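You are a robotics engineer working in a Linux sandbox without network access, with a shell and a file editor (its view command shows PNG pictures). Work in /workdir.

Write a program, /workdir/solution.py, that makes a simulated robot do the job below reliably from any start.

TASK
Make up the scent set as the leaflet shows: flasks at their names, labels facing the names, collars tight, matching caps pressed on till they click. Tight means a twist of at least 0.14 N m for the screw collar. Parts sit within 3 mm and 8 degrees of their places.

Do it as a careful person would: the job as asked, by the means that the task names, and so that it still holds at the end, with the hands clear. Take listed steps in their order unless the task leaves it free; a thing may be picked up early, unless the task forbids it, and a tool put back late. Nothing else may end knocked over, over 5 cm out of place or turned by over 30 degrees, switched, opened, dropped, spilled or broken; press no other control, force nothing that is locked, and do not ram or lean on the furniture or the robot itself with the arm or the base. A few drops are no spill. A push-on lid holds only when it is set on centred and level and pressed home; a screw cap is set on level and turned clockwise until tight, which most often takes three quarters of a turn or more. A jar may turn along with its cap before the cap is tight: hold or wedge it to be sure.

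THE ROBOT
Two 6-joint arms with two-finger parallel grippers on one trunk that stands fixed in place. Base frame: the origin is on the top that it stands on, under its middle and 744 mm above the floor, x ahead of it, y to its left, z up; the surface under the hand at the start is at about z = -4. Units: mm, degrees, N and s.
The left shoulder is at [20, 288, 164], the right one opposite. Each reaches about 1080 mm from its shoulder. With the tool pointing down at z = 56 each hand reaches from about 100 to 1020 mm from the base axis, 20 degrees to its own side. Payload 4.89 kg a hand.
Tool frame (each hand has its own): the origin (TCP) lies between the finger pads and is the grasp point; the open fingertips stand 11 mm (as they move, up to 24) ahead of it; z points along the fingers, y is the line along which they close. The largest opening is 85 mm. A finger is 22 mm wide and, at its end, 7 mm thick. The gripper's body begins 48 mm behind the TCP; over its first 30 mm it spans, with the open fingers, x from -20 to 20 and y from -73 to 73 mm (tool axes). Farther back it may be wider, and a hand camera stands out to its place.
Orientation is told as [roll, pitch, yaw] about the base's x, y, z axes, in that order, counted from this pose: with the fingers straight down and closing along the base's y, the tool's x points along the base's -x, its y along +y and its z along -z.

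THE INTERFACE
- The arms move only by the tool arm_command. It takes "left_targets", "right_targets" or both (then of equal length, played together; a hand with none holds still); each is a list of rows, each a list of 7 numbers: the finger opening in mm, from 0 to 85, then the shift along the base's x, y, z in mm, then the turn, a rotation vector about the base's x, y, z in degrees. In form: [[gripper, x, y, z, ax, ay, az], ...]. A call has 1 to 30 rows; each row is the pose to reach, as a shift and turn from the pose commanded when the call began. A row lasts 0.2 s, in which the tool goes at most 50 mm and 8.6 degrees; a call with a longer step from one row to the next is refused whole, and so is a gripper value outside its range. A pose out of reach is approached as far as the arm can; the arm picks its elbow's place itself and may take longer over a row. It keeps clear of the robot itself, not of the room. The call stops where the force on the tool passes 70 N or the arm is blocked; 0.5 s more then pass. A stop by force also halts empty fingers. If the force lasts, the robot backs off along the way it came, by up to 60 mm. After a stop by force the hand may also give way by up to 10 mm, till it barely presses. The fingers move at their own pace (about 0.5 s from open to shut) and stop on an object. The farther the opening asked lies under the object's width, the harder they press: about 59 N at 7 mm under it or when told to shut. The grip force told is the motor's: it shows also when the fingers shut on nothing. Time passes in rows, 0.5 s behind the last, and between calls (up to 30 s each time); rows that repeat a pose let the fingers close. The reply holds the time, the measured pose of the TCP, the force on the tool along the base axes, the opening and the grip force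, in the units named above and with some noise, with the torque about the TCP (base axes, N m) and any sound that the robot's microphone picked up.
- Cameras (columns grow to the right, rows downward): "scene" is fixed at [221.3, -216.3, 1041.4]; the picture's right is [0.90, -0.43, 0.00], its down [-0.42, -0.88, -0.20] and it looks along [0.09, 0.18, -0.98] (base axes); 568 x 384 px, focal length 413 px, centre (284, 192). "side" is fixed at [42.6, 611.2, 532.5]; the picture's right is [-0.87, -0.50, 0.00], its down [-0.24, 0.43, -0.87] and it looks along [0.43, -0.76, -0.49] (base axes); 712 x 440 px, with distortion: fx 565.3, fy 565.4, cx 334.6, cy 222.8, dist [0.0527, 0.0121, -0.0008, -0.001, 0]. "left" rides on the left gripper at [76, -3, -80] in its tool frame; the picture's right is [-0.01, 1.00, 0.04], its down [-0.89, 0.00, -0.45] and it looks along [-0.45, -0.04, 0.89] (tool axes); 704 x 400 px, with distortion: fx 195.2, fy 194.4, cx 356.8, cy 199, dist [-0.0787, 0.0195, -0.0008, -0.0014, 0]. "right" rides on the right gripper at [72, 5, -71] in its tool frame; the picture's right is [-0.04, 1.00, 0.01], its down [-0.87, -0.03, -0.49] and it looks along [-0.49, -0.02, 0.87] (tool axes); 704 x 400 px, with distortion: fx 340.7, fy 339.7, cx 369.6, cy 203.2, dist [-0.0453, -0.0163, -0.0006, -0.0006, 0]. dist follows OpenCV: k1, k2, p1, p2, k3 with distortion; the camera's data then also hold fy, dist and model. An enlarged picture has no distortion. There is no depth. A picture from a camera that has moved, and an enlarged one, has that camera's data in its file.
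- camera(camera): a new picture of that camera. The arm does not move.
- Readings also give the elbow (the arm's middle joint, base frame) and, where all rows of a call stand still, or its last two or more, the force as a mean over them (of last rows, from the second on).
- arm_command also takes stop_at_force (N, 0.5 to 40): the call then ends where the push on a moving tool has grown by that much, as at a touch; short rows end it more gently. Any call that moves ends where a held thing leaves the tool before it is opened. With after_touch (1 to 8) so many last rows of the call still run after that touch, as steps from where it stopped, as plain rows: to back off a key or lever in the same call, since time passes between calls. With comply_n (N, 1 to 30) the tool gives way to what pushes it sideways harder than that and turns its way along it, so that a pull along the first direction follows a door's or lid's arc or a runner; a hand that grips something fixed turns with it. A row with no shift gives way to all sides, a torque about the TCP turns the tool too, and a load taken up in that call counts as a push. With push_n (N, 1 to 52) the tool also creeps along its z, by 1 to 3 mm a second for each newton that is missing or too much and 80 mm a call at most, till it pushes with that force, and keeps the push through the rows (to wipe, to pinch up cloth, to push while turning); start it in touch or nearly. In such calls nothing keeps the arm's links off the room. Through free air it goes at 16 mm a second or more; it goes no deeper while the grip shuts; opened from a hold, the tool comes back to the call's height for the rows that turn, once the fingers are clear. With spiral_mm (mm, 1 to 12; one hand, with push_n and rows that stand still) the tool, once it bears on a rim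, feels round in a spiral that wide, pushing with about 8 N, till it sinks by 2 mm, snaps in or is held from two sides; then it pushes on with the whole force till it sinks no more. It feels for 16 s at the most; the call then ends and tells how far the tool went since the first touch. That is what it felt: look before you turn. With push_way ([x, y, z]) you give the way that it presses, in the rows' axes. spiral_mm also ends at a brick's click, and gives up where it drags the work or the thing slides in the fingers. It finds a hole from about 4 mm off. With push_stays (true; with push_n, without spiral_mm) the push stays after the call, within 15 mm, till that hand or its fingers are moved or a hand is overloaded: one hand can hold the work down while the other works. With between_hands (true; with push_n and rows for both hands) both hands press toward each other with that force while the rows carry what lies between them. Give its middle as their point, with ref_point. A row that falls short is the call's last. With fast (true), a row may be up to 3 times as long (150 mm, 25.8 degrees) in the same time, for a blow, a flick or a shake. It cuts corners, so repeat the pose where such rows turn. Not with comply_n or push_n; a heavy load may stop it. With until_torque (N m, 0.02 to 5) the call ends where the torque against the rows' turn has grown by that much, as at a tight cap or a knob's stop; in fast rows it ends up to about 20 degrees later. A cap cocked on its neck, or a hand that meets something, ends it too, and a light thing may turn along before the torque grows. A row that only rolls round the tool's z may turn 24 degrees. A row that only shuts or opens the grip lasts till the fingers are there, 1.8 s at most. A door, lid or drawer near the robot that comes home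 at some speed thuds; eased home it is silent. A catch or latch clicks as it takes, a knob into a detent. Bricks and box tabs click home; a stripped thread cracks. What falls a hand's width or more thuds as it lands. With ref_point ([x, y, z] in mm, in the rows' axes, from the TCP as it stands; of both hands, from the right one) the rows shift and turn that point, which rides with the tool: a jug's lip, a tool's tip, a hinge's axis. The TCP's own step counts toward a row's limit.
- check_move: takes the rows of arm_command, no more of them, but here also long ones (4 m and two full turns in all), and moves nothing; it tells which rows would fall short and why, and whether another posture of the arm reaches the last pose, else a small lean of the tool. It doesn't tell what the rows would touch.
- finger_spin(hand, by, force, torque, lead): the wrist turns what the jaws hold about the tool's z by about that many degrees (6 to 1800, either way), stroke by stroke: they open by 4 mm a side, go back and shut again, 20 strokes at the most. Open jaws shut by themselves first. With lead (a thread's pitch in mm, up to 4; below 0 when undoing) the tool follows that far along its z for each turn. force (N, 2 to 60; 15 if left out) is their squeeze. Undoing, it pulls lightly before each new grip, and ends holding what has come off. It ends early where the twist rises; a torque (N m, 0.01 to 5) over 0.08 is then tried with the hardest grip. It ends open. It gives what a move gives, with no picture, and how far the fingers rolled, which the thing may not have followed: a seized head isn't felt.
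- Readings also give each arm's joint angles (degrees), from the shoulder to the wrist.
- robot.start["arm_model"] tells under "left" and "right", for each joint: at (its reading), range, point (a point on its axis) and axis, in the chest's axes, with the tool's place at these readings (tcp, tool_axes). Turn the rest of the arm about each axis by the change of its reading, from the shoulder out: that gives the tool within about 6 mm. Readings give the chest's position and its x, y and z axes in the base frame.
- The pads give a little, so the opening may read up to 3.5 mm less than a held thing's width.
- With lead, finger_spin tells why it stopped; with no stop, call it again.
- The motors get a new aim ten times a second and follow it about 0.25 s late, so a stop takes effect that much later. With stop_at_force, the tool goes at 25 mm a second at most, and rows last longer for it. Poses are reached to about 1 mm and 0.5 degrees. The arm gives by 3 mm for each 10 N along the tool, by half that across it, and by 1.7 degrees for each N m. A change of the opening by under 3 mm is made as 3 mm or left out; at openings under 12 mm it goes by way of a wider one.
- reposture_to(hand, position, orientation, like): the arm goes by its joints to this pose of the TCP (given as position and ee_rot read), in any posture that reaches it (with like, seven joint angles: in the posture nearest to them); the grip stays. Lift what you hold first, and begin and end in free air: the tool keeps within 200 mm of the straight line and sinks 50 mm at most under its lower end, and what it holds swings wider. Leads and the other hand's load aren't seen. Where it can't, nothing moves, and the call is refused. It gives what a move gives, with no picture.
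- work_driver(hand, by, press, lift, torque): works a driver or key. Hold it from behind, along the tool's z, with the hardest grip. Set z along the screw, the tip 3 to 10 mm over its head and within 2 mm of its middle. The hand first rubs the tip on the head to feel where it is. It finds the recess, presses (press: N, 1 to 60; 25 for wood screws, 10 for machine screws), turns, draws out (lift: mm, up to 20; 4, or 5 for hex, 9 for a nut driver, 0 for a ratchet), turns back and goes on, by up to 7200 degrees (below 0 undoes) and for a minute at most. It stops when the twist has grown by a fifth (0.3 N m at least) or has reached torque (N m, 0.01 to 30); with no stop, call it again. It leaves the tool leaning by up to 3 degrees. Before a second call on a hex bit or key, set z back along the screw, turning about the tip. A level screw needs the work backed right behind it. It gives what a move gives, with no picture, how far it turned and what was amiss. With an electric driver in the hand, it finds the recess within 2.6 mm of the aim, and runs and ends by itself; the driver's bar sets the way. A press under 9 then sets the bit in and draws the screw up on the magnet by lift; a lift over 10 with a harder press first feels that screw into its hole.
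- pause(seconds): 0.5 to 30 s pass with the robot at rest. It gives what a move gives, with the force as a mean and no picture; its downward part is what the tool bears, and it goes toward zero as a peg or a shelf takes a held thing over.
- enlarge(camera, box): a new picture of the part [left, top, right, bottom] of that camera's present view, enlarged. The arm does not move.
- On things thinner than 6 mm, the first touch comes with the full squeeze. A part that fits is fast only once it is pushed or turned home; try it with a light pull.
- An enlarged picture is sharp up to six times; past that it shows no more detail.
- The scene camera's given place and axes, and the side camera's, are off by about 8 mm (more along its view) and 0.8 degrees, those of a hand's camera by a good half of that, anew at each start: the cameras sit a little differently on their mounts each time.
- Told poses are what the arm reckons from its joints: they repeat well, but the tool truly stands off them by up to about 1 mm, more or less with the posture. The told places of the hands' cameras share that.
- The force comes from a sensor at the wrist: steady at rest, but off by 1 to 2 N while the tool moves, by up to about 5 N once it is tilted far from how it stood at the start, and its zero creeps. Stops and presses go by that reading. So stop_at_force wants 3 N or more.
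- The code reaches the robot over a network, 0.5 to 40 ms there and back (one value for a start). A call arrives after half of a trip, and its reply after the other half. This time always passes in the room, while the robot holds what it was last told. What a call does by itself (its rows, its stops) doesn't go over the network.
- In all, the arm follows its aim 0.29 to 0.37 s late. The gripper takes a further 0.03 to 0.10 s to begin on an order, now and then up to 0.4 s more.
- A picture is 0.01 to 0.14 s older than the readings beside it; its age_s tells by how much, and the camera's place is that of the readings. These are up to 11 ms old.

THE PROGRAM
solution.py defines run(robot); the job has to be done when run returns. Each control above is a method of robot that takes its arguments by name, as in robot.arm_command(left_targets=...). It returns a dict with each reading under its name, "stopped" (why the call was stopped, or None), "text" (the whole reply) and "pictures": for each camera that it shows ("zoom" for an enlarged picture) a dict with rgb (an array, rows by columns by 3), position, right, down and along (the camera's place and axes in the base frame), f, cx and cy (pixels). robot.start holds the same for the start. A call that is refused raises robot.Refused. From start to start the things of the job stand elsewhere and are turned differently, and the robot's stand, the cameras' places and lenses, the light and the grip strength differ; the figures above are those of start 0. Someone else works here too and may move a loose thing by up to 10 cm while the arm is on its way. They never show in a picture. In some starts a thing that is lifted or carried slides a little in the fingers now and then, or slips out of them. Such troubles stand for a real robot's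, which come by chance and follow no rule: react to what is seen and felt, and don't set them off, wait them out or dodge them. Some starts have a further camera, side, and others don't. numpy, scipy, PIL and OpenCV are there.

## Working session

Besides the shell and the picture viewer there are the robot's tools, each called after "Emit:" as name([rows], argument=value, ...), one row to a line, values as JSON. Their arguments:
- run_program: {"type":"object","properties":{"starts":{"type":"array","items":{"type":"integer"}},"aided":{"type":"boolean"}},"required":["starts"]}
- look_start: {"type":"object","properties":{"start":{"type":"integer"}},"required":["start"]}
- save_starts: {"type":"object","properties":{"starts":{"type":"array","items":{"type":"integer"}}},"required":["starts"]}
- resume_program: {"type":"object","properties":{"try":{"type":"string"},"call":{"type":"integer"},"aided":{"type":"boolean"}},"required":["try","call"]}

Start 0 reads:
clock: 0.0
left_position: [545.0, 132.8, 326.5]
left_ee_rot: [0.0, 0.0, 0.0]
left_force: [0.0, 0.0, 0.0]
left_ft_torque: [0.0, 0.0, 0.0]
left_gripper_width: 85.1
left_finger_force: 0.0
left_joint angles: [16.9, 7.5, 0.0, 84.9, 92.5, 90.0, 16.9]
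left_elbow: [111.1, 397.0, 585.1]
right_position: [588.3, -392.1, 261.2]
right_ee_rot: [0.0, 0.0, 0.1]
right_force: [0.0, 0.0, 0.0]
right_ft_torque: [0.0, 0.0, 0.0]
right_gripper_width: 85.1
right_finger_force: 0.1
right_joint angles: [-11.7, 3.9, 0.0, 98.6, 102.5, 90.0, -11.7]
right_elbow: [90.0, -418.9, 588.0]
chest position: [0.0, 0.0, 164.0]
chest axes: [[1.0, 0.0, 0.0], [0.0, 1.0, 0.0], [0.0, 0.0, 1.0]]
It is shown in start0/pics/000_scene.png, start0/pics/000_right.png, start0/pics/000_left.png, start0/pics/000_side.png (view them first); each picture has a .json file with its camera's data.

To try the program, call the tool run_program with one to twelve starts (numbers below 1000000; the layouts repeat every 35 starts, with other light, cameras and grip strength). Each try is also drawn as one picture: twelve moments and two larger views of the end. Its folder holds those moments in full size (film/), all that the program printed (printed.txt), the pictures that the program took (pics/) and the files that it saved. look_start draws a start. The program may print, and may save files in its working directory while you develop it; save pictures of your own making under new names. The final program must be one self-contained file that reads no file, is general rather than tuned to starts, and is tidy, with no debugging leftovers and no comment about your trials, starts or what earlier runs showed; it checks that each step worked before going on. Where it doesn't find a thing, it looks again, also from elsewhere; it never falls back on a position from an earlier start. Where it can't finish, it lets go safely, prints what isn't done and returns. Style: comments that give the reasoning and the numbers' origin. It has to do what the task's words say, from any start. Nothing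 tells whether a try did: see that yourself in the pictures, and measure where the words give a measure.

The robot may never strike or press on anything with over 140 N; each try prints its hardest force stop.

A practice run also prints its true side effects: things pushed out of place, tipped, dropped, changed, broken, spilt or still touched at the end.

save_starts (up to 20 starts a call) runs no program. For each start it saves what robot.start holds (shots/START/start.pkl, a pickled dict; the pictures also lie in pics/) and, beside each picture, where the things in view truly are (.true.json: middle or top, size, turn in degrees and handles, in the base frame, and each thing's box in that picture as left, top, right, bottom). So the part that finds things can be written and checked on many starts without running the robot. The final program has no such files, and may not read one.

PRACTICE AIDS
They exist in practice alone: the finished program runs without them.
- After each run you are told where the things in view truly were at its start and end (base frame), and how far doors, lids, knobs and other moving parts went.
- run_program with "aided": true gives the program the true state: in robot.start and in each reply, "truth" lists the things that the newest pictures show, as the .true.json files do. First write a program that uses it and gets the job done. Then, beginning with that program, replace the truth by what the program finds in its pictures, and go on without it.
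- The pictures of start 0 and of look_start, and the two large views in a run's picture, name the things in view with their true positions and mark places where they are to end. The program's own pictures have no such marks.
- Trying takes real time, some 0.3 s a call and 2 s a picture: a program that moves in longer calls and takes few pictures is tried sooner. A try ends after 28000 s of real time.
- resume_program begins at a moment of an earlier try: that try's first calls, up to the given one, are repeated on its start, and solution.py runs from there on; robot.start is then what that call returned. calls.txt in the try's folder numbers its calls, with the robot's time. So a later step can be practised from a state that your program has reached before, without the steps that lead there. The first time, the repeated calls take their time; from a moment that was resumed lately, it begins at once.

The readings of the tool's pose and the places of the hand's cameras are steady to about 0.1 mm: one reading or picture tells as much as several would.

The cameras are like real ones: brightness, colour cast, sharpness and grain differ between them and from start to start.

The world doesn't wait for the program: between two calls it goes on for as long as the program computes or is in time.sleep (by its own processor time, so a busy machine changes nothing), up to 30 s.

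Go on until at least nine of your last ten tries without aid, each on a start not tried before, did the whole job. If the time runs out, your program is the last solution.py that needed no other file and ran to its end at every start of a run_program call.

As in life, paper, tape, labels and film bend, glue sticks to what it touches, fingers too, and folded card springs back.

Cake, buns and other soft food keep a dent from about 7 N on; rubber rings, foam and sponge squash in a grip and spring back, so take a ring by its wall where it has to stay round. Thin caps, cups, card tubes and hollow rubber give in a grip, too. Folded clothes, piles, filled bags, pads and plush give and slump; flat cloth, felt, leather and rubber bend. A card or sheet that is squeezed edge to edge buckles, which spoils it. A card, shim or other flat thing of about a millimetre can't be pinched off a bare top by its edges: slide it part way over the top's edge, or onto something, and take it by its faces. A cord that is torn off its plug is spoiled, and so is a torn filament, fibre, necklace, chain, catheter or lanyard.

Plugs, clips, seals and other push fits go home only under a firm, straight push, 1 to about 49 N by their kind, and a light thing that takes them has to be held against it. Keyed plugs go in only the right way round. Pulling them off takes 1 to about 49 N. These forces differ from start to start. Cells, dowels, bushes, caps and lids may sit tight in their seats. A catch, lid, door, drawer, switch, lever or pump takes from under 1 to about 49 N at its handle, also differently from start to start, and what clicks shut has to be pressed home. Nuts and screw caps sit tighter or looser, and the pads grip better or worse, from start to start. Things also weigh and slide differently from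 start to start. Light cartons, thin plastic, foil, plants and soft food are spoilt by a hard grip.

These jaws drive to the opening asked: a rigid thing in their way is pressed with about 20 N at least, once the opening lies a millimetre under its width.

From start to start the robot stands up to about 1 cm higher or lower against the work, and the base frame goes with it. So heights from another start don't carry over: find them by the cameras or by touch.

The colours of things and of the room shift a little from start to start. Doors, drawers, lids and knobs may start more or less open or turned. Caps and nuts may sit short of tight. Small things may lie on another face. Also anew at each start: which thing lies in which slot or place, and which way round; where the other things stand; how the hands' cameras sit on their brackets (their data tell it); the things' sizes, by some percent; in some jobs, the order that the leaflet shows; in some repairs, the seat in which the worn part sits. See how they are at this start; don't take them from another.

```bash
cd /workdir; ls -laR . | head -50; cat start0/pics/*.json; nproc; free -g
```

```text
.:
total 16
drwxr-xr-x  4 agent agent 4096 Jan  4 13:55 .
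drwxr-xr-x 22 root  root  4096 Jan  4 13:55 ..
drwxr-xr-x  2 agent agent 4096 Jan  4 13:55 pics
drwxr-xr-x  3 agent agent 4096 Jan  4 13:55 start0

./pics:
total 8
drwxr-xr-x 2 agent agent 4096 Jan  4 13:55 .
drwxr-xr-x 4 agent agent 4096 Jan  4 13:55 ..

./start0:
total 12
drwxr-xr-x 3 agent agent 4096 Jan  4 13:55 .
drwxr-xr-x 4 agent agent 4096 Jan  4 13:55 ..
drwxr-xr-x 2 agent agent 4096 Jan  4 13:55 pics

./start0/pics:
total 1520
drwxr-xr-x 2 agent agent   4096 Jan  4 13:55 .
drwxr-xr-x 3 agent agent   4096 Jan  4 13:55 ..
-rw-r--r-- 1 agent agent    276 Jan  1  1970 000_left.json
-rw-r--r-- 1 agent agent 379400 Jan  1  1970 000_left.png
-rw-r--r-- 1 agent agent    278 Jan  1  1970 000_right.json
-rw-r--r-- 1 agent agent 324234 Jan  1  1970 000_right.png
-rw-r--r-- 1 agent agent    196 Jan  1  1970 000_scene.json
-rw-r--r-- 1 agent agent 348873 Jan  1  1970 000_scene.png
-rw-r--r-- 1 agent agent    273 Jan  1  1970 000_side.json
-rw-r--r-- 1 agent agent 469777 Jan  1  1970 000_side.png
{"position": [468.4, 129.0, 407.2], "right": [0.0142, 0.9992, -0.0359], "down": [0.8944, 0.0034, 0.4474], "along": [0.4472, -0.0385, -0.8936], "f": 195.2, "cx": 356.8, "cy": 199.0, "fy": 194.4, "dist": [-0.0787, 0.0195, -0.0008, -0.0014, 0], "model": "radial", "age_s": 0.027}{"position": [514.1, -388.3, 333.3], "right": [0.0353, 0.9994, -0.005], "down": [0.8725, -0.0284, 0.4877], "along": [0.4873, -0.0217, -0.8729], "f": 340.7, "cx": 369.6, "cy": 203.2, "fy": 339.7, "dist": [-0.0453, -0.0163, -0.0006, -0.0006, 0], "model": "radial", "age_s": 0.043}{"position": [221.3, -216.3, 1041.4], "right": [0.9024, -0.431, 0.0], "down": [-0.4218, -0.8832, -0.2049], "along": [0.0883, 0.1849, -0.9788], "f": 413.3, "cx": 284.0, "cy": 192.0, "age_s": 0.104}{"position": [42.6, 611.2, 532.5], "right":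 [-0.8681, -0.4963, 0.0], "down": [-0.2439, 0.4266, -0.8709], "along": [0.4323, -0.7561, -0.4914], "f": 565.3, "cx": 334.6, "cy": 222.8, "fy": 565.4, "dist": [0.0527, 0.0121, -0.0008, -0.001, 0], "model": "radial", "age_s": 0.087}2
               total        used        free      shared  buff/cache   available
Mem:               3           0           3           0           0           3
Swap:              0           0           0
```

View /workdir/start0/pics/000_scene.png

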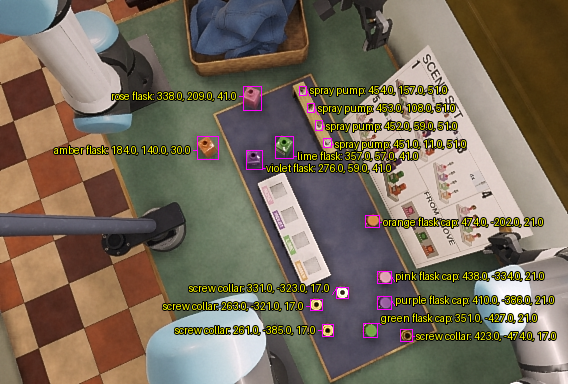

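View /workdir/start0/pics/000_right.png

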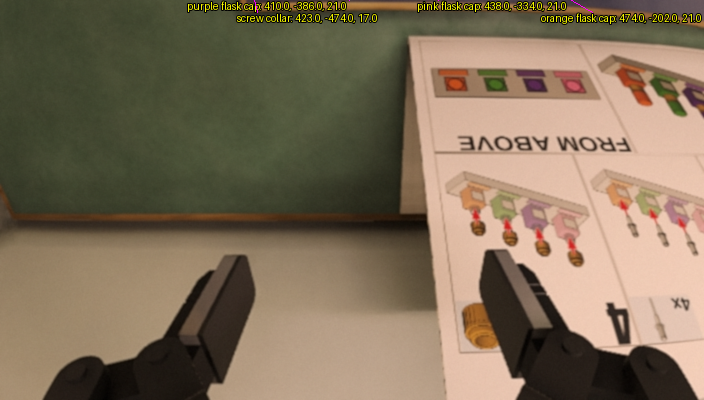

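View /workdir/start0/pics/000_left.png

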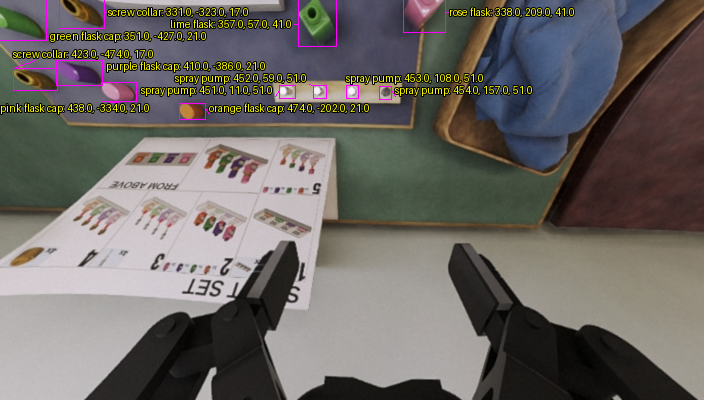

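View /workdir/start0/pics/000_side.png

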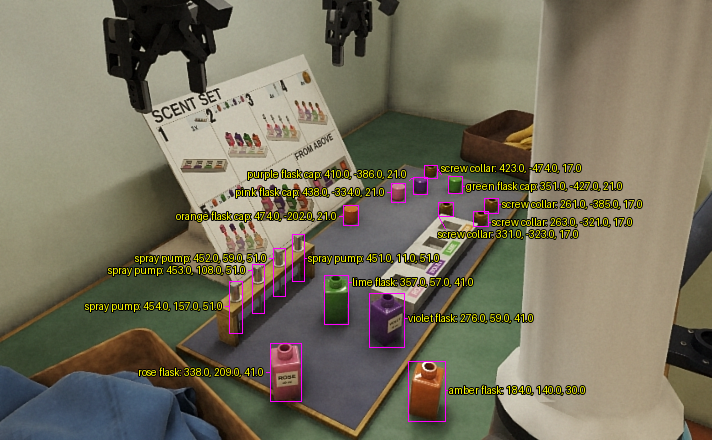

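Emit:
save_starts(starts=[0,1,2,3,4,5,6,7,8,9,10,11,12,13,14,15,16,17,18,19])

```text
shots/0: start.pkl, pics/000_scene.true.json, pics/000_right.true.json, pics/000_left.true.json, pics/000_side.true.json
shots/1: start.pkl, pics/000_scene.true.json, pics/000_right.true.json, pics/000_left.true.json, pics/000_side.true.json
shots/2: start.pkl, pics/000_scene.true.json, pics/000_right.true.json, pics/000_left.true.json, pics/000_side.true.json
shots/3: start.pkl, pics/000_scene.true.json, pics/000_right.true.json, pics/000_left.true.json, pics/000_side.true.json
shots/4: start.pkl, pics/000_scene.true.json, pics/000_right.true.json, pics/000_left.true.json, pics/000_side.true.json
shots/5: start.pkl, pics/000_scene.true.json, pics/000_right.true.json, pics/000_left.true.json, pics/000_side.true.json
shots/6: start.pkl, pics/000_scene.true.json, pics/000_right.true.json, pics/000_left.true.json, pics/000_side.true.json
shots/7: start.pkl, pics/000_scene.true.json, pics/000_right.true.json, pics/000_left.true.json, pics/000_side.true.json
shots/8: start.pkl, pics/000_scene.true.json, pics/000_right.true.json, pics/000_left.true.json, pics/000_side.true.json
shots/9: start.pkl, pics/000_scene.true.json, pics/000_right.true.json, pics/000_left.true.json, pics/000_side.true.json
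shots/10: start.pkl, pics/000_scene.true.json, pics/000_right.true.json, pics/000_left.true.json, pics/000_side.true.json
shots/11: start.pkl, pics/000_scene.true.json, pics/000_right.true.json, pics/000_left.true.json, pics/000_side.true.json
shots/12: start.pkl, pics/000_scene.true.json, pics/000_right.true.json, pics/000_left.true.json, pics/000_side.true.json
shots/13: start.pkl, pics/000_scene.true.json, pics/000_right.true.json, pics/000_left.true.json, pics/000_side.true.json
shots/14: start.pkl, pics/000_scene.true.json, pics/000_right.true.json, pics/000_left.true.json, pics/000_side.true.json
shots/15: start.pkl, pics/000_scene.true.json, pics/000_right.true.json, pics/000_left.true.json, pics/000_side.true.json
shots/16: start.pkl, pics/000_scene.true.json, pics/000_right.true.json, pics/000_left.true.json, pics/000_side.true.json
shots/17: start.pkl, pics/000_scene.true.json, pics/000_right.true.json, pics/000_left.true.json, pics/000_side.true.json
shots/18: start.pkl, pics/000_scene.true.json, pics/000_right.true.json, pics/000_left.true.json, pics/000_side.true.json
shots/19: start.pkl, pics/000_scene.true.json, pics/000_right.true.json, pics/000_left.true.json, pics/000_side.true.json
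```

```bash
cd /workdir; ls -R shots/0; cat shots/0/pics/000_scene.true.json; python3 -c "
import pickle
d=pickle.load(open('shots/0/start.pkl','rb'))
for k,v in d.items():
    if k=='pictures':
        for c,p in v.items(): print(c,{a:(b if a!='rgb' else b.shape) for a,b in p.items()})
    else: print(k,repr(v))
"; python3 -V; pip list 2>/dev/null
```

```text
shots/0:
pics
start.pkl

shots/0/pics:
000_left.json
000_left.png
000_left.true.json
000_right.json
000_right.png
000_right.true.json
000_scene.json
000_scene.png
000_scene.true.json
000_side.json
000_side.png
000_side.true.json
{"time_s": 0.0, "things": [{"name": "rose flask", "centre": [338.0, 209.0, 41.0], "size": [33.0, 33.0, 68.0], "yaw": -140.0, "tilt": 0, "foot_top_z": [7.0, 75.0], "box": [243, 86, 261, 110]}, {"name": "spray pump", "centre": [454.0, 157.0, 51.0], "size": [18.0, 18.0, 82.0], "yaw": -91.0, "tilt": 0, "foot_top_z": [11.0, 92.0], "box": [299, 86, 306, 95]}, {"name": "violet flask", "centre": [276.0, 59.0, 41.0], "size": [33.0, 33.0, 68.0], "yaw": -111.0, "tilt": 0, "foot_top_z": [7.0, 75.0], "box": [246, 150, 262, 169]}, {"name": "spray pump", "centre": [453.0, 108.0, 51.0], "size": [18.0, 18.0, 82.0], "yaw": -129.0, "tilt": 0, "foot_top_z": [11.0, 92.0], "box": [307, 103, 314, 112]}, {"name": "lime flask", "centre": [357.0, 57.0, 41.0], "size": [33.0, 33.0, 68.0], "yaw": -56.0, "tilt": 0, "foot_top_z": [7.0, 75.0], "box": [275, 136, 293, 158]}, {"name": "spray pump", "centre": [452.0, 59.0, 51.0], "size": [18.0, 18.0, 82.0], "yaw": -113.0, "tilt": 0, "foot_top_z": [11.0, 92.0], "box": [315, 120, 322, 130]}, {"name": "amber flask", "centre": [184.0, 140.0, 30.0], "size": [33.0, 33.0, 68.0], "yaw": 101.0, "tilt": 0, "foot_top_z": [-4.0, 64.0], "box": [197, 136, 218, 159]}, {"name": "spray pump",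 "centre": [451.0, 11.0, 51.0], "size": [18.0, 18.0, 82.0], "yaw": -91.0, "tilt": 0, "foot_top_z": [11.0, 92.0], "box": [323, 138, 331, 147]}, {"name": "screw collar", "centre": [263.0, -321.0, 17.0], "size": [25.0, 24.0, 21.0], "yaw": -91.0, "tilt": 0, "foot_top_z": [7.0, 28.0], "box": [310, 299, 322, 310]}, {"name": "pink flask cap", "centre": [438.0, -334.0, 21.0], "size": [27.0, 27.0, 29.0], "yaw": 105.0, "tilt": 0, "foot_top_z": [7.0, 36.0], "box": [377, 271, 391, 283]}, {"name": "screw collar", "centre": [261.0, -385.0, 17.0], "size": [25.0, 24.0, 21.0], "yaw": -91.0, "tilt": 0, "foot_top_z": [7.0, 28.0], "box": [322, 324, 333, 336]}, {"name": "purple flask cap", "centre": [410.0, -386.0, 21.0], "size": [27.0, 27.0, 29.0], "yaw": -123.0, "tilt": 0, "foot_top_z": [7.0, 36.0], "box": [377, 296, 391, 309]}, {"name": "screw collar", "centre": [331.0, -323.0, 17.0], "size": [25.0, 24.0, 21.0], "yaw": -91.0, "tilt": 0, "foot_top_z": [7.0, 28.0], "box": [336, 287, 348, 298]}, {"name": "green flask cap", "centre": [351.0, -427.0, 21.0], "size": [27.0, 27.0, 29.0], "yaw": -45.0, "tilt": 0, "foot_top_z": [7.0, 36.0], "box": [363, 323, 377, 337]}, {"name": "screw collar", "centre": [423.0, -474.0, 17.0], "size": [25.0, 24.0, 21.0], "yaw": -22.0, "tilt": 0, "foot_top_z": [7.0, 28.0], "box": [400, 329, 412, 341]}, {"name": "orange flask cap", "centre": [474.0, -202.0, 21.0], "size": [27.0, 27.0, 29.0], "yaw": 150.0, "tilt": 0, "foot_top_z": [7.0, 36.0], "box": [365, 215, 379, 227]}]}stopped None
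text 'clock: 0.0\nleft_position: [545.0, 132.8, 326.5]\nleft_ee_rot: [0.0, 0.0, 0.0]\nleft_force: [0.0, 0.0, 0.0]\nleft_ft_torque: [0.0, 0.0, 0.0]\nleft_gripper_width: 85.1\nleft_finger_force: 0.0\nleft_joint angles: [16.9, 7.5, 0.0, 84.9, 92.5, 90.0, 16.9]\nleft_elbow: [111.1, 397.0, 585.1]\nright_position: [588.3, -392.1, 261.2]\nright_ee_rot: [0.0, 0.0, 0.1]\nright_force: [0.0, 0.0, 0.0]\nright_ft_torque: [0.0, 0.0, 0.0]\nright_gripper_width: 85.1\nright_finger_force: 0.1\nright_joint angles: [-11.7, 3.9, 0.0, 98.6, 102.5, 90.0, -11.7]\nright_elbow: [90.0, -418.9, 588.0]\nchest position: [0.0, 0.0, 164.0]\nchest axes: [[1.0, 0.0, 0.0], [0.0, 1.0, 0.0], [0.0, 0.0, 1.0]]'
clock 0.0
left_position [545.0, 132.8, 326.5]
left_ee_rot [0.0, 0.0, 0.0]
left_force [0.0, 0.0, 0.0]
left_ft_torque [0.0, 0.0, 0.0]
left_gripper_width 85.1
left_finger_force 0.0
left_joint angles [16.9, 7.5, 0.0, 84.9, 92.5, 90.0, 16.9]
left_elbow [111.1, 397.0, 585.1]
right_position [588.3, -392.1, 261.2]
right_ee_rot [0.0, 0.0, 0.1]
right_force [0.0, 0.0, 0.0]
right_ft_torque [0.0, 0.0, 0.0]
right_gripper_width 85.1
right_finger_force 0.1
right_joint angles [-11.7, 3.9, 0.0, 98.6, 102.5, 90.0, -11.7]
right_elbow [90.0, -418.9, 588.0]
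chest position [0.0, 0.0, 164.0]
chest axes [[1.0, 0.0, 0.0], [0.0, 1.0, 0.0], [0.0, 0.0, 1.0]]
scene {'position': array([ 221.3, -216.3, 1041.4]), 'right': array([ 0.9024, -0.431 ,  0.    ]), 'down': array([-0.4218, -0.8832, -0.2049]), 'along': array([ 0.0883,  0.1849, -0.9788]), 'f': 413.3, 'cx': 284.0, 'cy': 192.0, 'age_s': 0.104, 'rgb': (384, 568, 3)}
right {'position': array([ 514.1, -388.3,  333.3]), 'right': array([ 0.0353,  0.9994, -0.005 ]), 'down': array([ 0.8725, -0.0284,  0.4877]), 'along': array([ 0.4873, -0.0217, -0.8729]), 'f': 340.7, 'cx': 369.6, 'cy': 203.2, 'fy': 339.7, 'dist': array([-0.0453, -0.0163, -0.0006, -0.0006,  0.    ]), 'model': 'radial', 'age_s': 0.043, 'rgb': (400, 704, 3)}
left {'position': array([468.4, 129. , 407.2]), 'right': array([ 0.0142,  0.9992, -0.0359]), 'down': array([0.8944, 0.0034, 0.4474]), 'along': array([ 0.4472, -0.0385, -0.8936]), 'f': 195.2, 'cx': 356.8, 'cy': 199.0, 'fy': 194.4, 'dist': array([-0.0787,  0.0195, -0.0008, -0.0014,  0.    ]), 'model': 'radial', 'age_s': 0.027, 'rgb': (400, 704, 3)}
side {'position': array([ 42.6, 611.2, 532.5]), 'right': array([-0.8681, -0.4963,  0.    ]), 'down': array([-0.2439,  0.4266, -0.8709]), 'along': array([ 0.4323, -0.7561, -0.4914]), 'f': 565.3, 'cx': 334.6, 'cy': 222.8, 'fy': 565.4, 'dist': array([ 0.0527,  0.0121, -0.0008, -0.001 ,  0.    ]), 'model': 'radial', 'age_s': 0.087, 'rgb': (440, 712, 3)}
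arm_model {'left': {'at': [16.87, 7.55, 0.0, 84.88, 92.45, 89.99, 16.88], 'range': [[-170.0, 170.0], [-95.0, 112.0], [0.0, 0.0], [2.0, 164.0], [-66.0, 273.0], [-170.0, 170.0], [-175.0, 175.0]], 'point': [[60.0, 420.0, 0.0], [19.9, 287.9, 0.0], [19.9, 287.9, 0.0], [111.4, 397.1, 421.4], [486.2, 283.4, 404.8], [449.3, 161.9, 404.8], [545.0, 132.8, 304.8]], 'axis': [[0.0, 0.0, -1.0], [0.2902, 0.957, 0.0], [0.0, 0.0, 0.0], [0.2902, 0.957, 0.0], [-0.2902, -0.957, 0.0], [0.957, -0.2902, 0.0004], [-0.0003, 0.0004, 1.0]], 'slides': [False, False, False, False, False, False, False], 'tcp': [545.1, 132.8, 162.8], 'tool_axes': [[-1.0, -0.0001, -0.0003], [-0.0001, 1.0, -0.0004], [0.0003, -0.0004, -1.0]]}, 'right': {'at': [-11.67, 3.92, 0.0, 98.57, 102.47, 89.96, -11.72], 'range': [[-170.0, 170.0], [-95.0, 112.0], [0.0, 0.0], [2.0, 164.0], [-66.0, 273.0], [-170.0, 170.0], [-175.0, 175.0]], 'point': [[60.0, -420.0, 0.0], [87.9, -284.9, 0.0], [87.9, -284.9, 0.0], [89.9, -419.0, 424.0], [464.7, -496.4, 339.3], [490.4, -372.0, 339.3], [588.3, -392.2, 239.3]], 'axis': [[0.0, 0.0, 1.0], [0.2022, 0.9793, 0.0], [0.0, 0.0, 0.0], [0.2022, 0.9793, 0.0], [-0.2022, -0.9793, 0.0], [-0.9793, 0.2022, 0.0003], [-0.0002, 0.0007, -1.0]], 'slides': [False, False, False, False, False, False, False], 'tcp': [588.2, -392.1, 97.2], 'tool_axes': [[-1.0, -0.0009, 0.0002], [-0.0009, 1.0, 0.0007], [-0.0002, 0.0007, -1.0]]}}
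Python 3.13.15
```

Emit:
save_starts(starts=[20,21,22,23,24,25,26,27,28,29,30,31,32,33,34])

```text
shots/20: start.pkl, pics/000_scene.true.json, pics/000_right.true.json, pics/000_left.true.json, pics/000_side.true.json
shots/21: start.pkl, pics/000_scene.true.json, pics/000_right.true.json, pics/000_left.true.json, pics/000_side.true.json
shots/22: start.pkl, pics/000_scene.true.json, pics/000_right.true.json, pics/000_left.true.json, pics/000_side.true.json
shots/23: start.pkl, pics/000_scene.true.json, pics/000_right.true.json, pics/000_left.true.json, pics/000_side.true.json
shots/24: start.pkl, pics/000_scene.true.json, pics/000_right.true.json, pics/000_left.true.json, pics/000_side.true.json
shots/25: start.pkl, pics/000_scene.true.json, pics/000_right.true.json, pics/000_left.true.json, pics/000_side.true.json
shots/26: start.pkl, pics/000_scene.true.json, pics/000_right.true.json, pics/000_left.true.json, pics/000_side.true.json
shots/27: start.pkl, pics/000_scene.true.json, pics/000_right.true.json, pics/000_left.true.json, pics/000_side.true.json
shots/28: start.pkl, pics/000_scene.true.json, pics/000_right.true.json, pics/000_left.true.json, pics/000_side.true.json
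shots/29: start.pkl, pics/000_scene.true.json, pics/000_right.true.json, pics/000_left.true.json, pics/000_side.true.json
shots/30: start.pkl, pics/000_scene.true.json, pics/000_right.true.json, pics/000_left.true.json, pics/000_side.true.json
shots/31: start.pkl, pics/000_scene.true.json, pics/000_right.true.json, pics/000_left.true.json, pics/000_side.true.json
shots/32: start.pkl, pics/000_scene.true.json, pics/000_right.true.json, pics/000_left.true.json, pics/000_side.true.json
shots/33: start.pkl, pics/000_scene.true.json, pics/000_right.true.json, pics/000_left.true.json, pics/000_side.true.json
shots/34: start.pkl, pics/000_scene.true.json, pics/000_right.true.json, pics/000_left.true.json, pics/000_side.true.json
```

```bash
cd /workdir; mkdir -p dev; cat > dev/mont.py <<'E'
import sys, cv2, numpy as np
def mont(files,out,cols=3,scale=1.0):
    ims=[]
    for f in files:
        im=cv2.imread(f) if isinstance(f,str) else f
        if scale!=1: im=cv2.resize(im,None,fx=scale,fy=scale,interpolation=cv2.INTER_AREA if scale<1 else cv2.INTER_CUBIC)
        if isinstance(f,str): cv2.putText(im,f[-32:],(3,14),0,0.45,(0,255,255),1)
        ims.append(im)
    h=max(i.shape[0] for i in ims);w=max(i.shape[1] for i in ims)
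    rows=(len(ims)+cols-1)//cols
    M=np.zeros((rows*h,cols*w,3),np.uint8)
    for k,i in enumerate(ims):
        M[k//cols*h:k//cols*h+i.shape[0],k%cols*w:k%cols*w+i.shape[1]]=i
    cv2.imwrite(out,M)
if __name__=='__main__':
    mont(sys.argv[4:],sys.argv[1],int(sys.argv[2]),float(sys.argv[3]))
E
python3 dev/mont.py dev/m1.png 3 1 shots/{0..11}/pics/000_scene.png; python3 dev/mont.py dev/m2.png 3 1 shots/{12..23}/pics/000_scene.png;  python3 dev/mont.py dev/m3.png 3 1 shots/{24..34}/pics/000_scene.png; python3 -c "import cv2,scipy,numpy;print(cv2.__version__,scipy.__version__,numpy.__version__)"
```

```text
4.12.0 1.16.1 2.3.5
```

View /workdir/dev/m1.png

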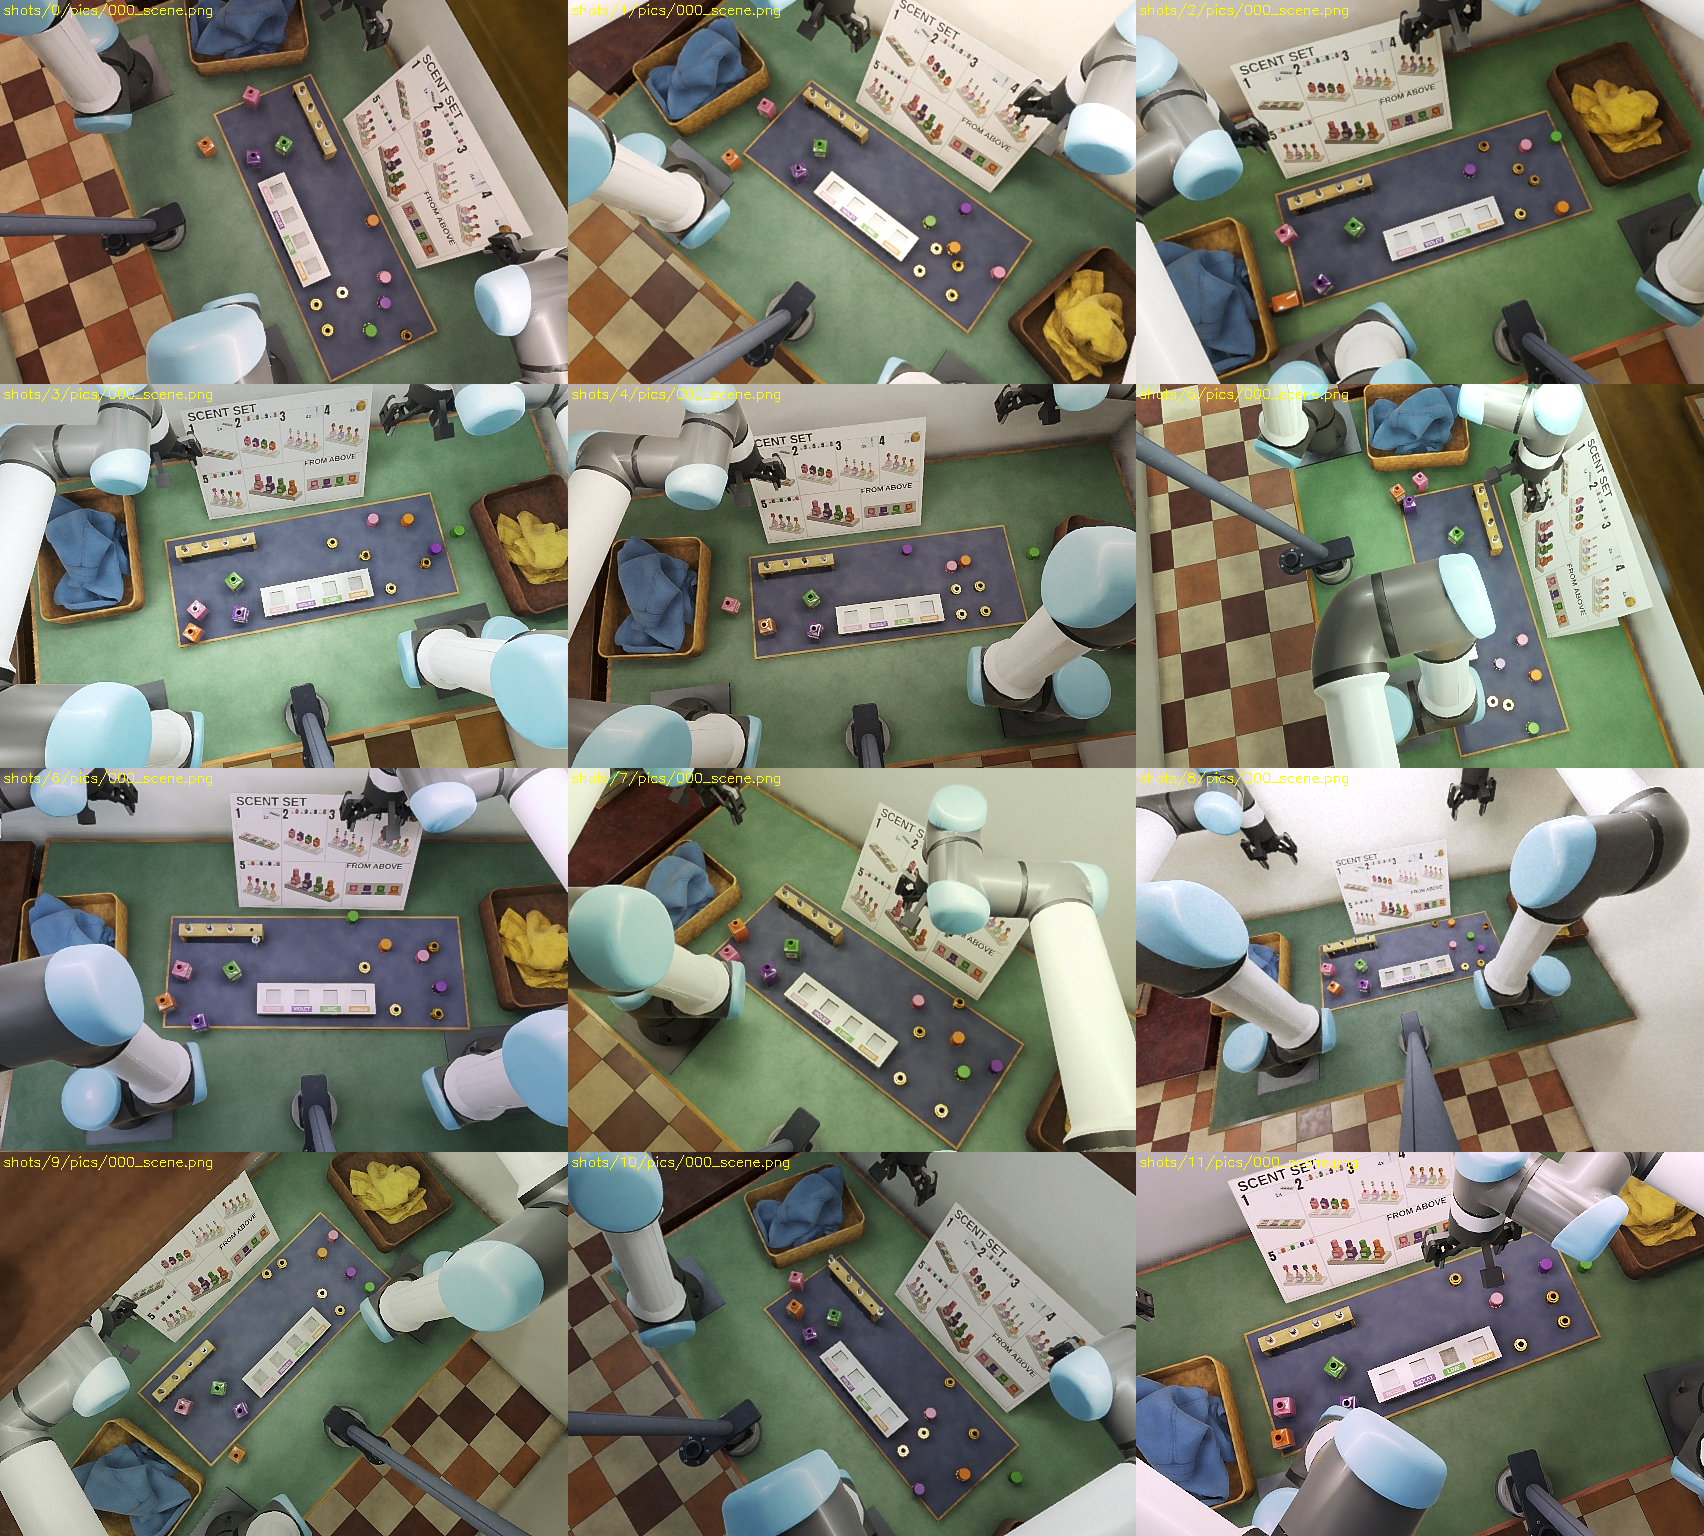

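```bash
cd /workdir; cat > dev/tr.py <<'E'
import json,glob,pickle,numpy as np
def truth(s):
    T={}
    for f in glob.glob(f'/workdir/shots/{s}/pics/*.true.json'):
        for t in json.load(open(f))['things']:
            T[(t['name'],tuple(t.get('centre',t.get('top',[]))))]=t
    return sorted(T.values(),key=lambda t:t['name'])
if __name__=='__main__':
  for s in range(35):
    d=pickle.load(open(f'shots/{s}/start.pkl','rb'))
    T=truth(s)
    print('==',s,len(T),d['left_position'],d['left_ee_rot'],d['right_position'],d['right_ee_rot'],{c:(p['rgb'].shape[:2],p['f']) for c,p in d['pictures'].items()})
    for t in T:
        if t['tilt']>1: print('   TILT',t)
E
python3 dev/tr.py
```

```text
== 0 16 [545.0, 132.8, 326.5] [0.0, 0.0, 0.0] [588.3, -392.1, 261.2] [0.0, 0.0, 0.1] {'scene': ((384, 568), 413.3), 'right': ((400, 704), 340.7), 'left': ((400, 704), 195.2), 'side': ((440, 712), 565.3)}
== 1 16 [502.4, 249.1, 272.1] [0.0, 0.0, -0.1] [528.6, -187.7, 338.9] [0.0, 0.0, 0.0] {'scene': ((384, 568), 419.1), 'right': ((400, 704), 293.4), 'left': ((400, 704), 201.0), 'side': ((440, 712), 562.2)}
== 2 16 [477.7, 392.9, 287.5] [0.0, 0.0, 0.0] [560.8, -20.8, 305.9] [0.0, 0.0, 0.0] {'scene': ((384, 568), 449.9), 'right': ((400, 704), 204.8), 'left': ((400, 704), 200.7), 'side': ((440, 712), 556.8)}
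   TILT {'name': 'amber flask', 'centre': [248.0, 449.0, 12.0], 'size': [32.0, 32.0, 66.0], 'yaw': 177.0, 'tilt': 90, 'foot_top_z': [-4.0, 28.0], 'box': [375, -20, 429, 7]}
== 3 16 [573.2, 166.0, 254.9] [0.0, 0.0, 0.0] [520.9, -324.3, 317.7] [0.0, 0.0, 0.0] {'scene': ((384, 568), 408.0), 'right': ((400, 704), 208.1), 'left': ((400, 704), 219.3), 'side': ((440, 712), 591.3)}
== 4 16 [531.6, 176.9, 274.3] [0.0, 0.1, 0.0] [650.9, -427.4, 249.5] [0.0, 0.0, 0.0] {'scene': ((384, 568), 408.6), 'right': ((400, 704), 271.8), 'left': ((400, 704), 239.9), 'side': ((440, 712), 579.7)}
== 5 16 [473.4, -46.3, 278.3] [0.0, 0.0, 0.1] [181.3, -790.9, 348.9] [0.0, 0.0, 0.0] {'scene': ((384, 568), 442.6), 'right': ((400, 704), 257.8), 'left': ((400, 704), 264.5), 'side': ((440, 712), 534.6)}
== 6 16 [638.7, 392.0, 255.3] [0.0, -0.2, 0.0] [540.3, -151.1, 297.0] [0.0, 0.0, 0.0] {'scene': ((384, 568), 452.8), 'right': ((400, 704), 285.1), 'left': ((400, 704), 249.7), 'side': ((440, 712), 559.3)}
== 7 16 [446.2, 530.3, 275.9] [0.1, 0.0, 0.2] [473.7, 13.6, 282.4] [0.0, 0.1, 0.0] {'scene': ((384, 568), 453.8), 'right': ((400, 704), 193.8), 'left': ((400, 704), 297.1), 'side': ((440, 712), 615.4)}
== 8 16 [622.2, 310.6, 282.6] [0.0, 0.0, 0.0] [609.2, -330.6, 354.8] [0.0, 0.0, 0.1] {'scene': ((384, 568), 232.6), 'right': ((400, 704), 223.7), 'left': ((400, 704), 224.2), 'side': ((440, 712), 508.1)}
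== 9 16 [543.8, 140.4, 290.2] [0.0, 0.1, 0.1] [535.4, -445.9, 354.4] [0.0, 0.0, 0.1] {'scene': ((384, 568), 382.2), 'right': ((400, 704), 236.3), 'left': ((400, 704), 201.1), 'side': ((440, 712), 597.3)}
== 10 16 [603.2, 145.7, 298.4] [0.0, -0.1, 0.0] [552.4, -375.1, 309.3] [0.0, -0.1, 0.1] {'scene': ((384, 568), 418.6), 'right': ((400, 704), 248.6), 'left': ((400, 704), 207.2), 'side': ((440, 712), 609.3)}
   TILT {'name': 'spray pump', 'centre': [446.0, 217.0, 50.0], 'size': [17.0, 17.0, 78.0], 'yaw': -74.0, 'tilt': 3, 'foot_top_z': [11.0, 89.0], 'box': [396, 49, 413, 67]}
   TILT {'name': 'spray pump', 'centre': [454.0, 25.0, 50.0], 'size': [17.0, 17.0, 78.0], 'yaw': 125.0, 'tilt': 3, 'foot_top_z': [10.0, 89.0], 'box': [247, 63, 266, 79]}
== 11 16 [430.7, 589.6, 311.9] [0.0, 0.0, 0.0] [386.7, 33.4, 339.2] [0.0, 0.0, 0.0] {'scene': ((384, 568), 527.5), 'right': ((400, 704), 228.8), 'left': ((400, 704), 225.8), 'side': ((440, 712), 591.3)}
== 12 16 [590.0, 348.2, 316.3] [0.0, 0.0, -0.1] [576.0, -205.7, 326.3] [0.0, 0.0, -0.1] {'scene': ((384, 568), 441.1), 'right': ((400, 704), 213.0), 'left': ((400, 704), 213.7), 'side': ((440, 712), 579.7)}
== 13 16 [589.0, 349.0, 251.6] [0.0, 0.0, 0.0] [531.7, -177.5, 300.0] [0.0, 0.0, 0.0] {'scene': ((384, 568), 472.4), 'right': ((400, 704), 218.5), 'left': ((400, 704), 223.3), 'side': ((440, 712), 597.3)}
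== 14 16 [547.9, 119.8, 315.2] [0.0, 0.1, -0.1] [471.1, -304.7, 274.3] [0.0, 0.0, 0.0] {'scene': ((384, 568), 460.4), 'right': ((400, 704), 278.0), 'left': ((400, 704), 191.4), 'side': ((440, 712), 533.4)}
   TILT {'name': 'green flask cap', 'centre': [339.0, -459.0, 12.0], 'size': [27.0, 27.0, 29.0], 'yaw': 13.0, 'tilt': 90, 'foot_top_z': [-7.0, 31.0], 'box': [-91, -53, -10, -18]}
== 15 16 [624.8, 292.7, 263.6] [0.0, 0.0, 0.0] [565.5, -213.3, 342.5] [0.0, -0.1, 0.0] {'scene': ((384, 568), 247.5), 'right': ((400, 704), 230.6), 'left': ((400, 704), 218.0), 'side': ((440, 712), 569.4)}
== 16 16 [562.6, 556.5, 322.3] [0.0, 0.0, 0.0] [558.7, -50.6, 351.2] [0.0, 0.0, 0.0] {'scene': ((384, 568), 279.1), 'right': ((400, 704), 223.9), 'left': ((400, 704), 213.4), 'side': ((440, 712), 493.0)}
== 17 16 [326.9, 285.4, 168.0] [-0.1, 0.1, -0.1] [327.8, -286.4, 168.6] [0.0, -0.1, 0.0] {'scene': ((384, 568), 518.7), 'right': ((400, 704), 226.5), 'left': ((400, 704), 242.5), 'side': ((440, 712), 615.4)}
   TILT {'name': 'spray pump', 'centre': [431.0, -64.0, 46.0], 'size': [18.0, 18.0, 82.0], 'yaw': -129.0, 'tilt': 3, 'foot_top_z': [5.0, 88.0], 'box': [-1, 248, 37, 276]}
== 18 16 [561.4, 4.3, 302.5] [0.0, 0.0, 0.0] [488.5, -468.0, 329.3] [-0.1, -0.1, 0.0] {'scene': ((384, 568), 435.1), 'right': ((400, 704), 316.2), 'left': ((400, 704), 225.7), 'side': ((440, 712), 615.4)}
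== 19 16 [617.3, 342.2, 277.0] [0.0, 0.0, 0.0] [545.2, -132.5, 357.5] [0.0, 0.0, 0.0] {'scene': ((384, 568), 448.9), 'right': ((400, 704), 222.7), 'left': ((400, 704), 237.4), 'side': ((440, 712), 404.7)}
== 20 16 [586.5, 175.4, 338.8] [0.0, 0.0, -0.1] [506.5, -239.4, 356.2] [0.1, 0.0, 0.1] {'scene': ((384, 568), 461.6), 'right': ((400, 704), 195.5), 'left': ((400, 704), 237.4), 'side': ((440, 712), 580.9)}
== 21 16 [547.9, 121.1, 289.9] [0.0, 0.0, 0.0] [538.2, -322.0, 337.3] [0.0, 0.1, 0.1] {'scene': ((384, 568), 409.5), 'right': ((400, 704), 277.4), 'left': ((400, 704), 195.0), 'side': ((440, 712), 450.6)}
== 22 16 [530.6, 183.9, 252.5] [0.1, 0.0, -0.1] [533.9, -171.8, 330.7] [0.0, 0.0, 0.1] {'scene': ((384, 568), 474.0), 'right': ((400, 704), 196.8), 'left': ((400, 704), 212.5), 'side': ((440, 712), 591.3)}
   TILT {'name': 'green flask cap', 'centre': [400.0, -391.0, 4.0], 'size': [26.0, 26.0, 28.0], 'yaw': 2.0, 'tilt': 90, 'foot_top_z': [-12.0, 20.0]}
== 23 16 [551.4, 105.6, 298.2] [0.0, 0.0, 0.0] [531.3, -408.8, 257.0] [0.0, -0.1, 0.0] {'scene': ((384, 568), 410.6), 'right': ((400, 704), 219.1), 'left': ((400, 704), 282.3), 'side': ((440, 712), 516.2)}
== 24 16 [534.7, 172.6, 302.1] [0.1, -0.1, -0.2] [622.4, -408.6, 267.1] [0.0, 0.0, 0.2] {'scene': ((384, 568), 359.5), 'right': ((400, 704), 216.4), 'left': ((400, 704), 269.7), 'side': ((440, 712), 568.8)}
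== 25 16 [641.0, 354.5, 326.0] [0.0, 0.0, 0.0] [549.9, -109.5, 325.6] [-0.1, 0.0, 0.0] {'scene': ((384, 568), 427.1), 'right': ((400, 704), 202.2), 'left': ((400, 704), 249.7), 'side': ((440, 712), 592.3)}
== 26 16 [623.0, 160.7, 257.2] [0.0, -0.2, 0.0] [599.1, -466.6, 332.5] [0.0, -0.1, 0.0] {'scene': ((384, 568), 390.4), 'right': ((400, 704), 273.7), 'left': ((400, 704), 214.1), 'side': ((440, 712), 609.3)}
== 27 16 [415.7, 520.3, 293.2] [0.0, 0.0, -0.1] [472.0, 49.3, 299.5] [0.0, 0.0, 0.0] {'scene': ((384, 568), 406.7), 'right': ((400, 704), 221.6), 'left': ((400, 704), 214.1), 'side': ((440, 712), 591.3)}
== 28 16 [657.7, 375.9, 298.7] [0.0, 0.0, 0.0] [553.8, -89.2, 295.5] [0.0, 0.0, 0.0] {'scene': ((384, 568), 468.6), 'right': ((400, 704), 231.7), 'left': ((400, 704), 200.9), 'side': ((440, 712), 579.4)}
   TILT {'name': 'amber flask', 'centre': [180.0, 310.0, 15.0], 'size': [33.0, 33.0, 68.0], 'yaw': 90.0, 'tilt': 90, 'foot_top_z': [-1.0, 32.0]}
== 29 16 [558.1, 63.8, 282.8] [0.0, 0.0, 0.0] [613.7, -482.0, 290.2] [0.0, 0.0, 0.0] {'scene': ((384, 568), 353.4), 'right': ((400, 704), 217.4), 'left': ((400, 704), 247.8), 'side': ((440, 712), 520.7)}
== 30 16 [514.5, 328.8, 291.9] [0.0, -0.1, -0.1] [538.0, -160.6, 340.6] [0.0, -0.1, 0.0] {'scene': ((384, 568), 436.9), 'right': ((400, 704), 249.6), 'left': ((400, 704), 251.8), 'side': ((440, 712), 585.5)}
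== 31 16 [327.7, 286.5, 168.3] [0.0, 0.0, 0.1] [327.2, -285.5, 168.1] [0.1, 0.0, 0.0] {'scene': ((384, 568), 373.4), 'right': ((400, 704), 202.8), 'left': ((400, 704), 213.6), 'side': ((440, 712), 579.7)}
   TILT {'name': 'rose flask', 'centre': [264.0, 503.0, 10.0], 'size': [33.0, 33.0, 67.0], 'yaw': -173.0, 'tilt': 90, 'foot_top_z': [-6.0, 26.0], 'box': [490, 88, 560, 130]}
== 32 16 [644.0, 330.7, 301.1] [0.0, -0.1, -0.2] [542.2, -145.4, 358.4] [0.0, 0.0, 0.0] {'scene': ((384, 568), 416.8), 'right': ((400, 704), 221.1), 'left': ((400, 704), 239.4), 'side': ((440, 712), 485.0)}
== 33 16 [503.4, 537.6, 305.7] [0.0, 0.0, 0.0] [474.1, -11.7, 270.5] [0.0, 0.1, 0.0] {'scene': ((384, 568), 527.5), 'right': ((400, 704), 201.2), 'left': ((400, 704), 239.6), 'side': ((440, 712), 603.2)}
== 34 16 [529.4, 186.4, 342.3] [0.0, 0.0, 0.0] [653.7, -281.9, 271.3] [0.0, 0.0, 0.0] {'scene': ((384, 568), 414.0), 'right': ((400, 704), 242.3), 'left': ((400, 704), 240.9), 'side': ((440, 712), 591.3)}
```

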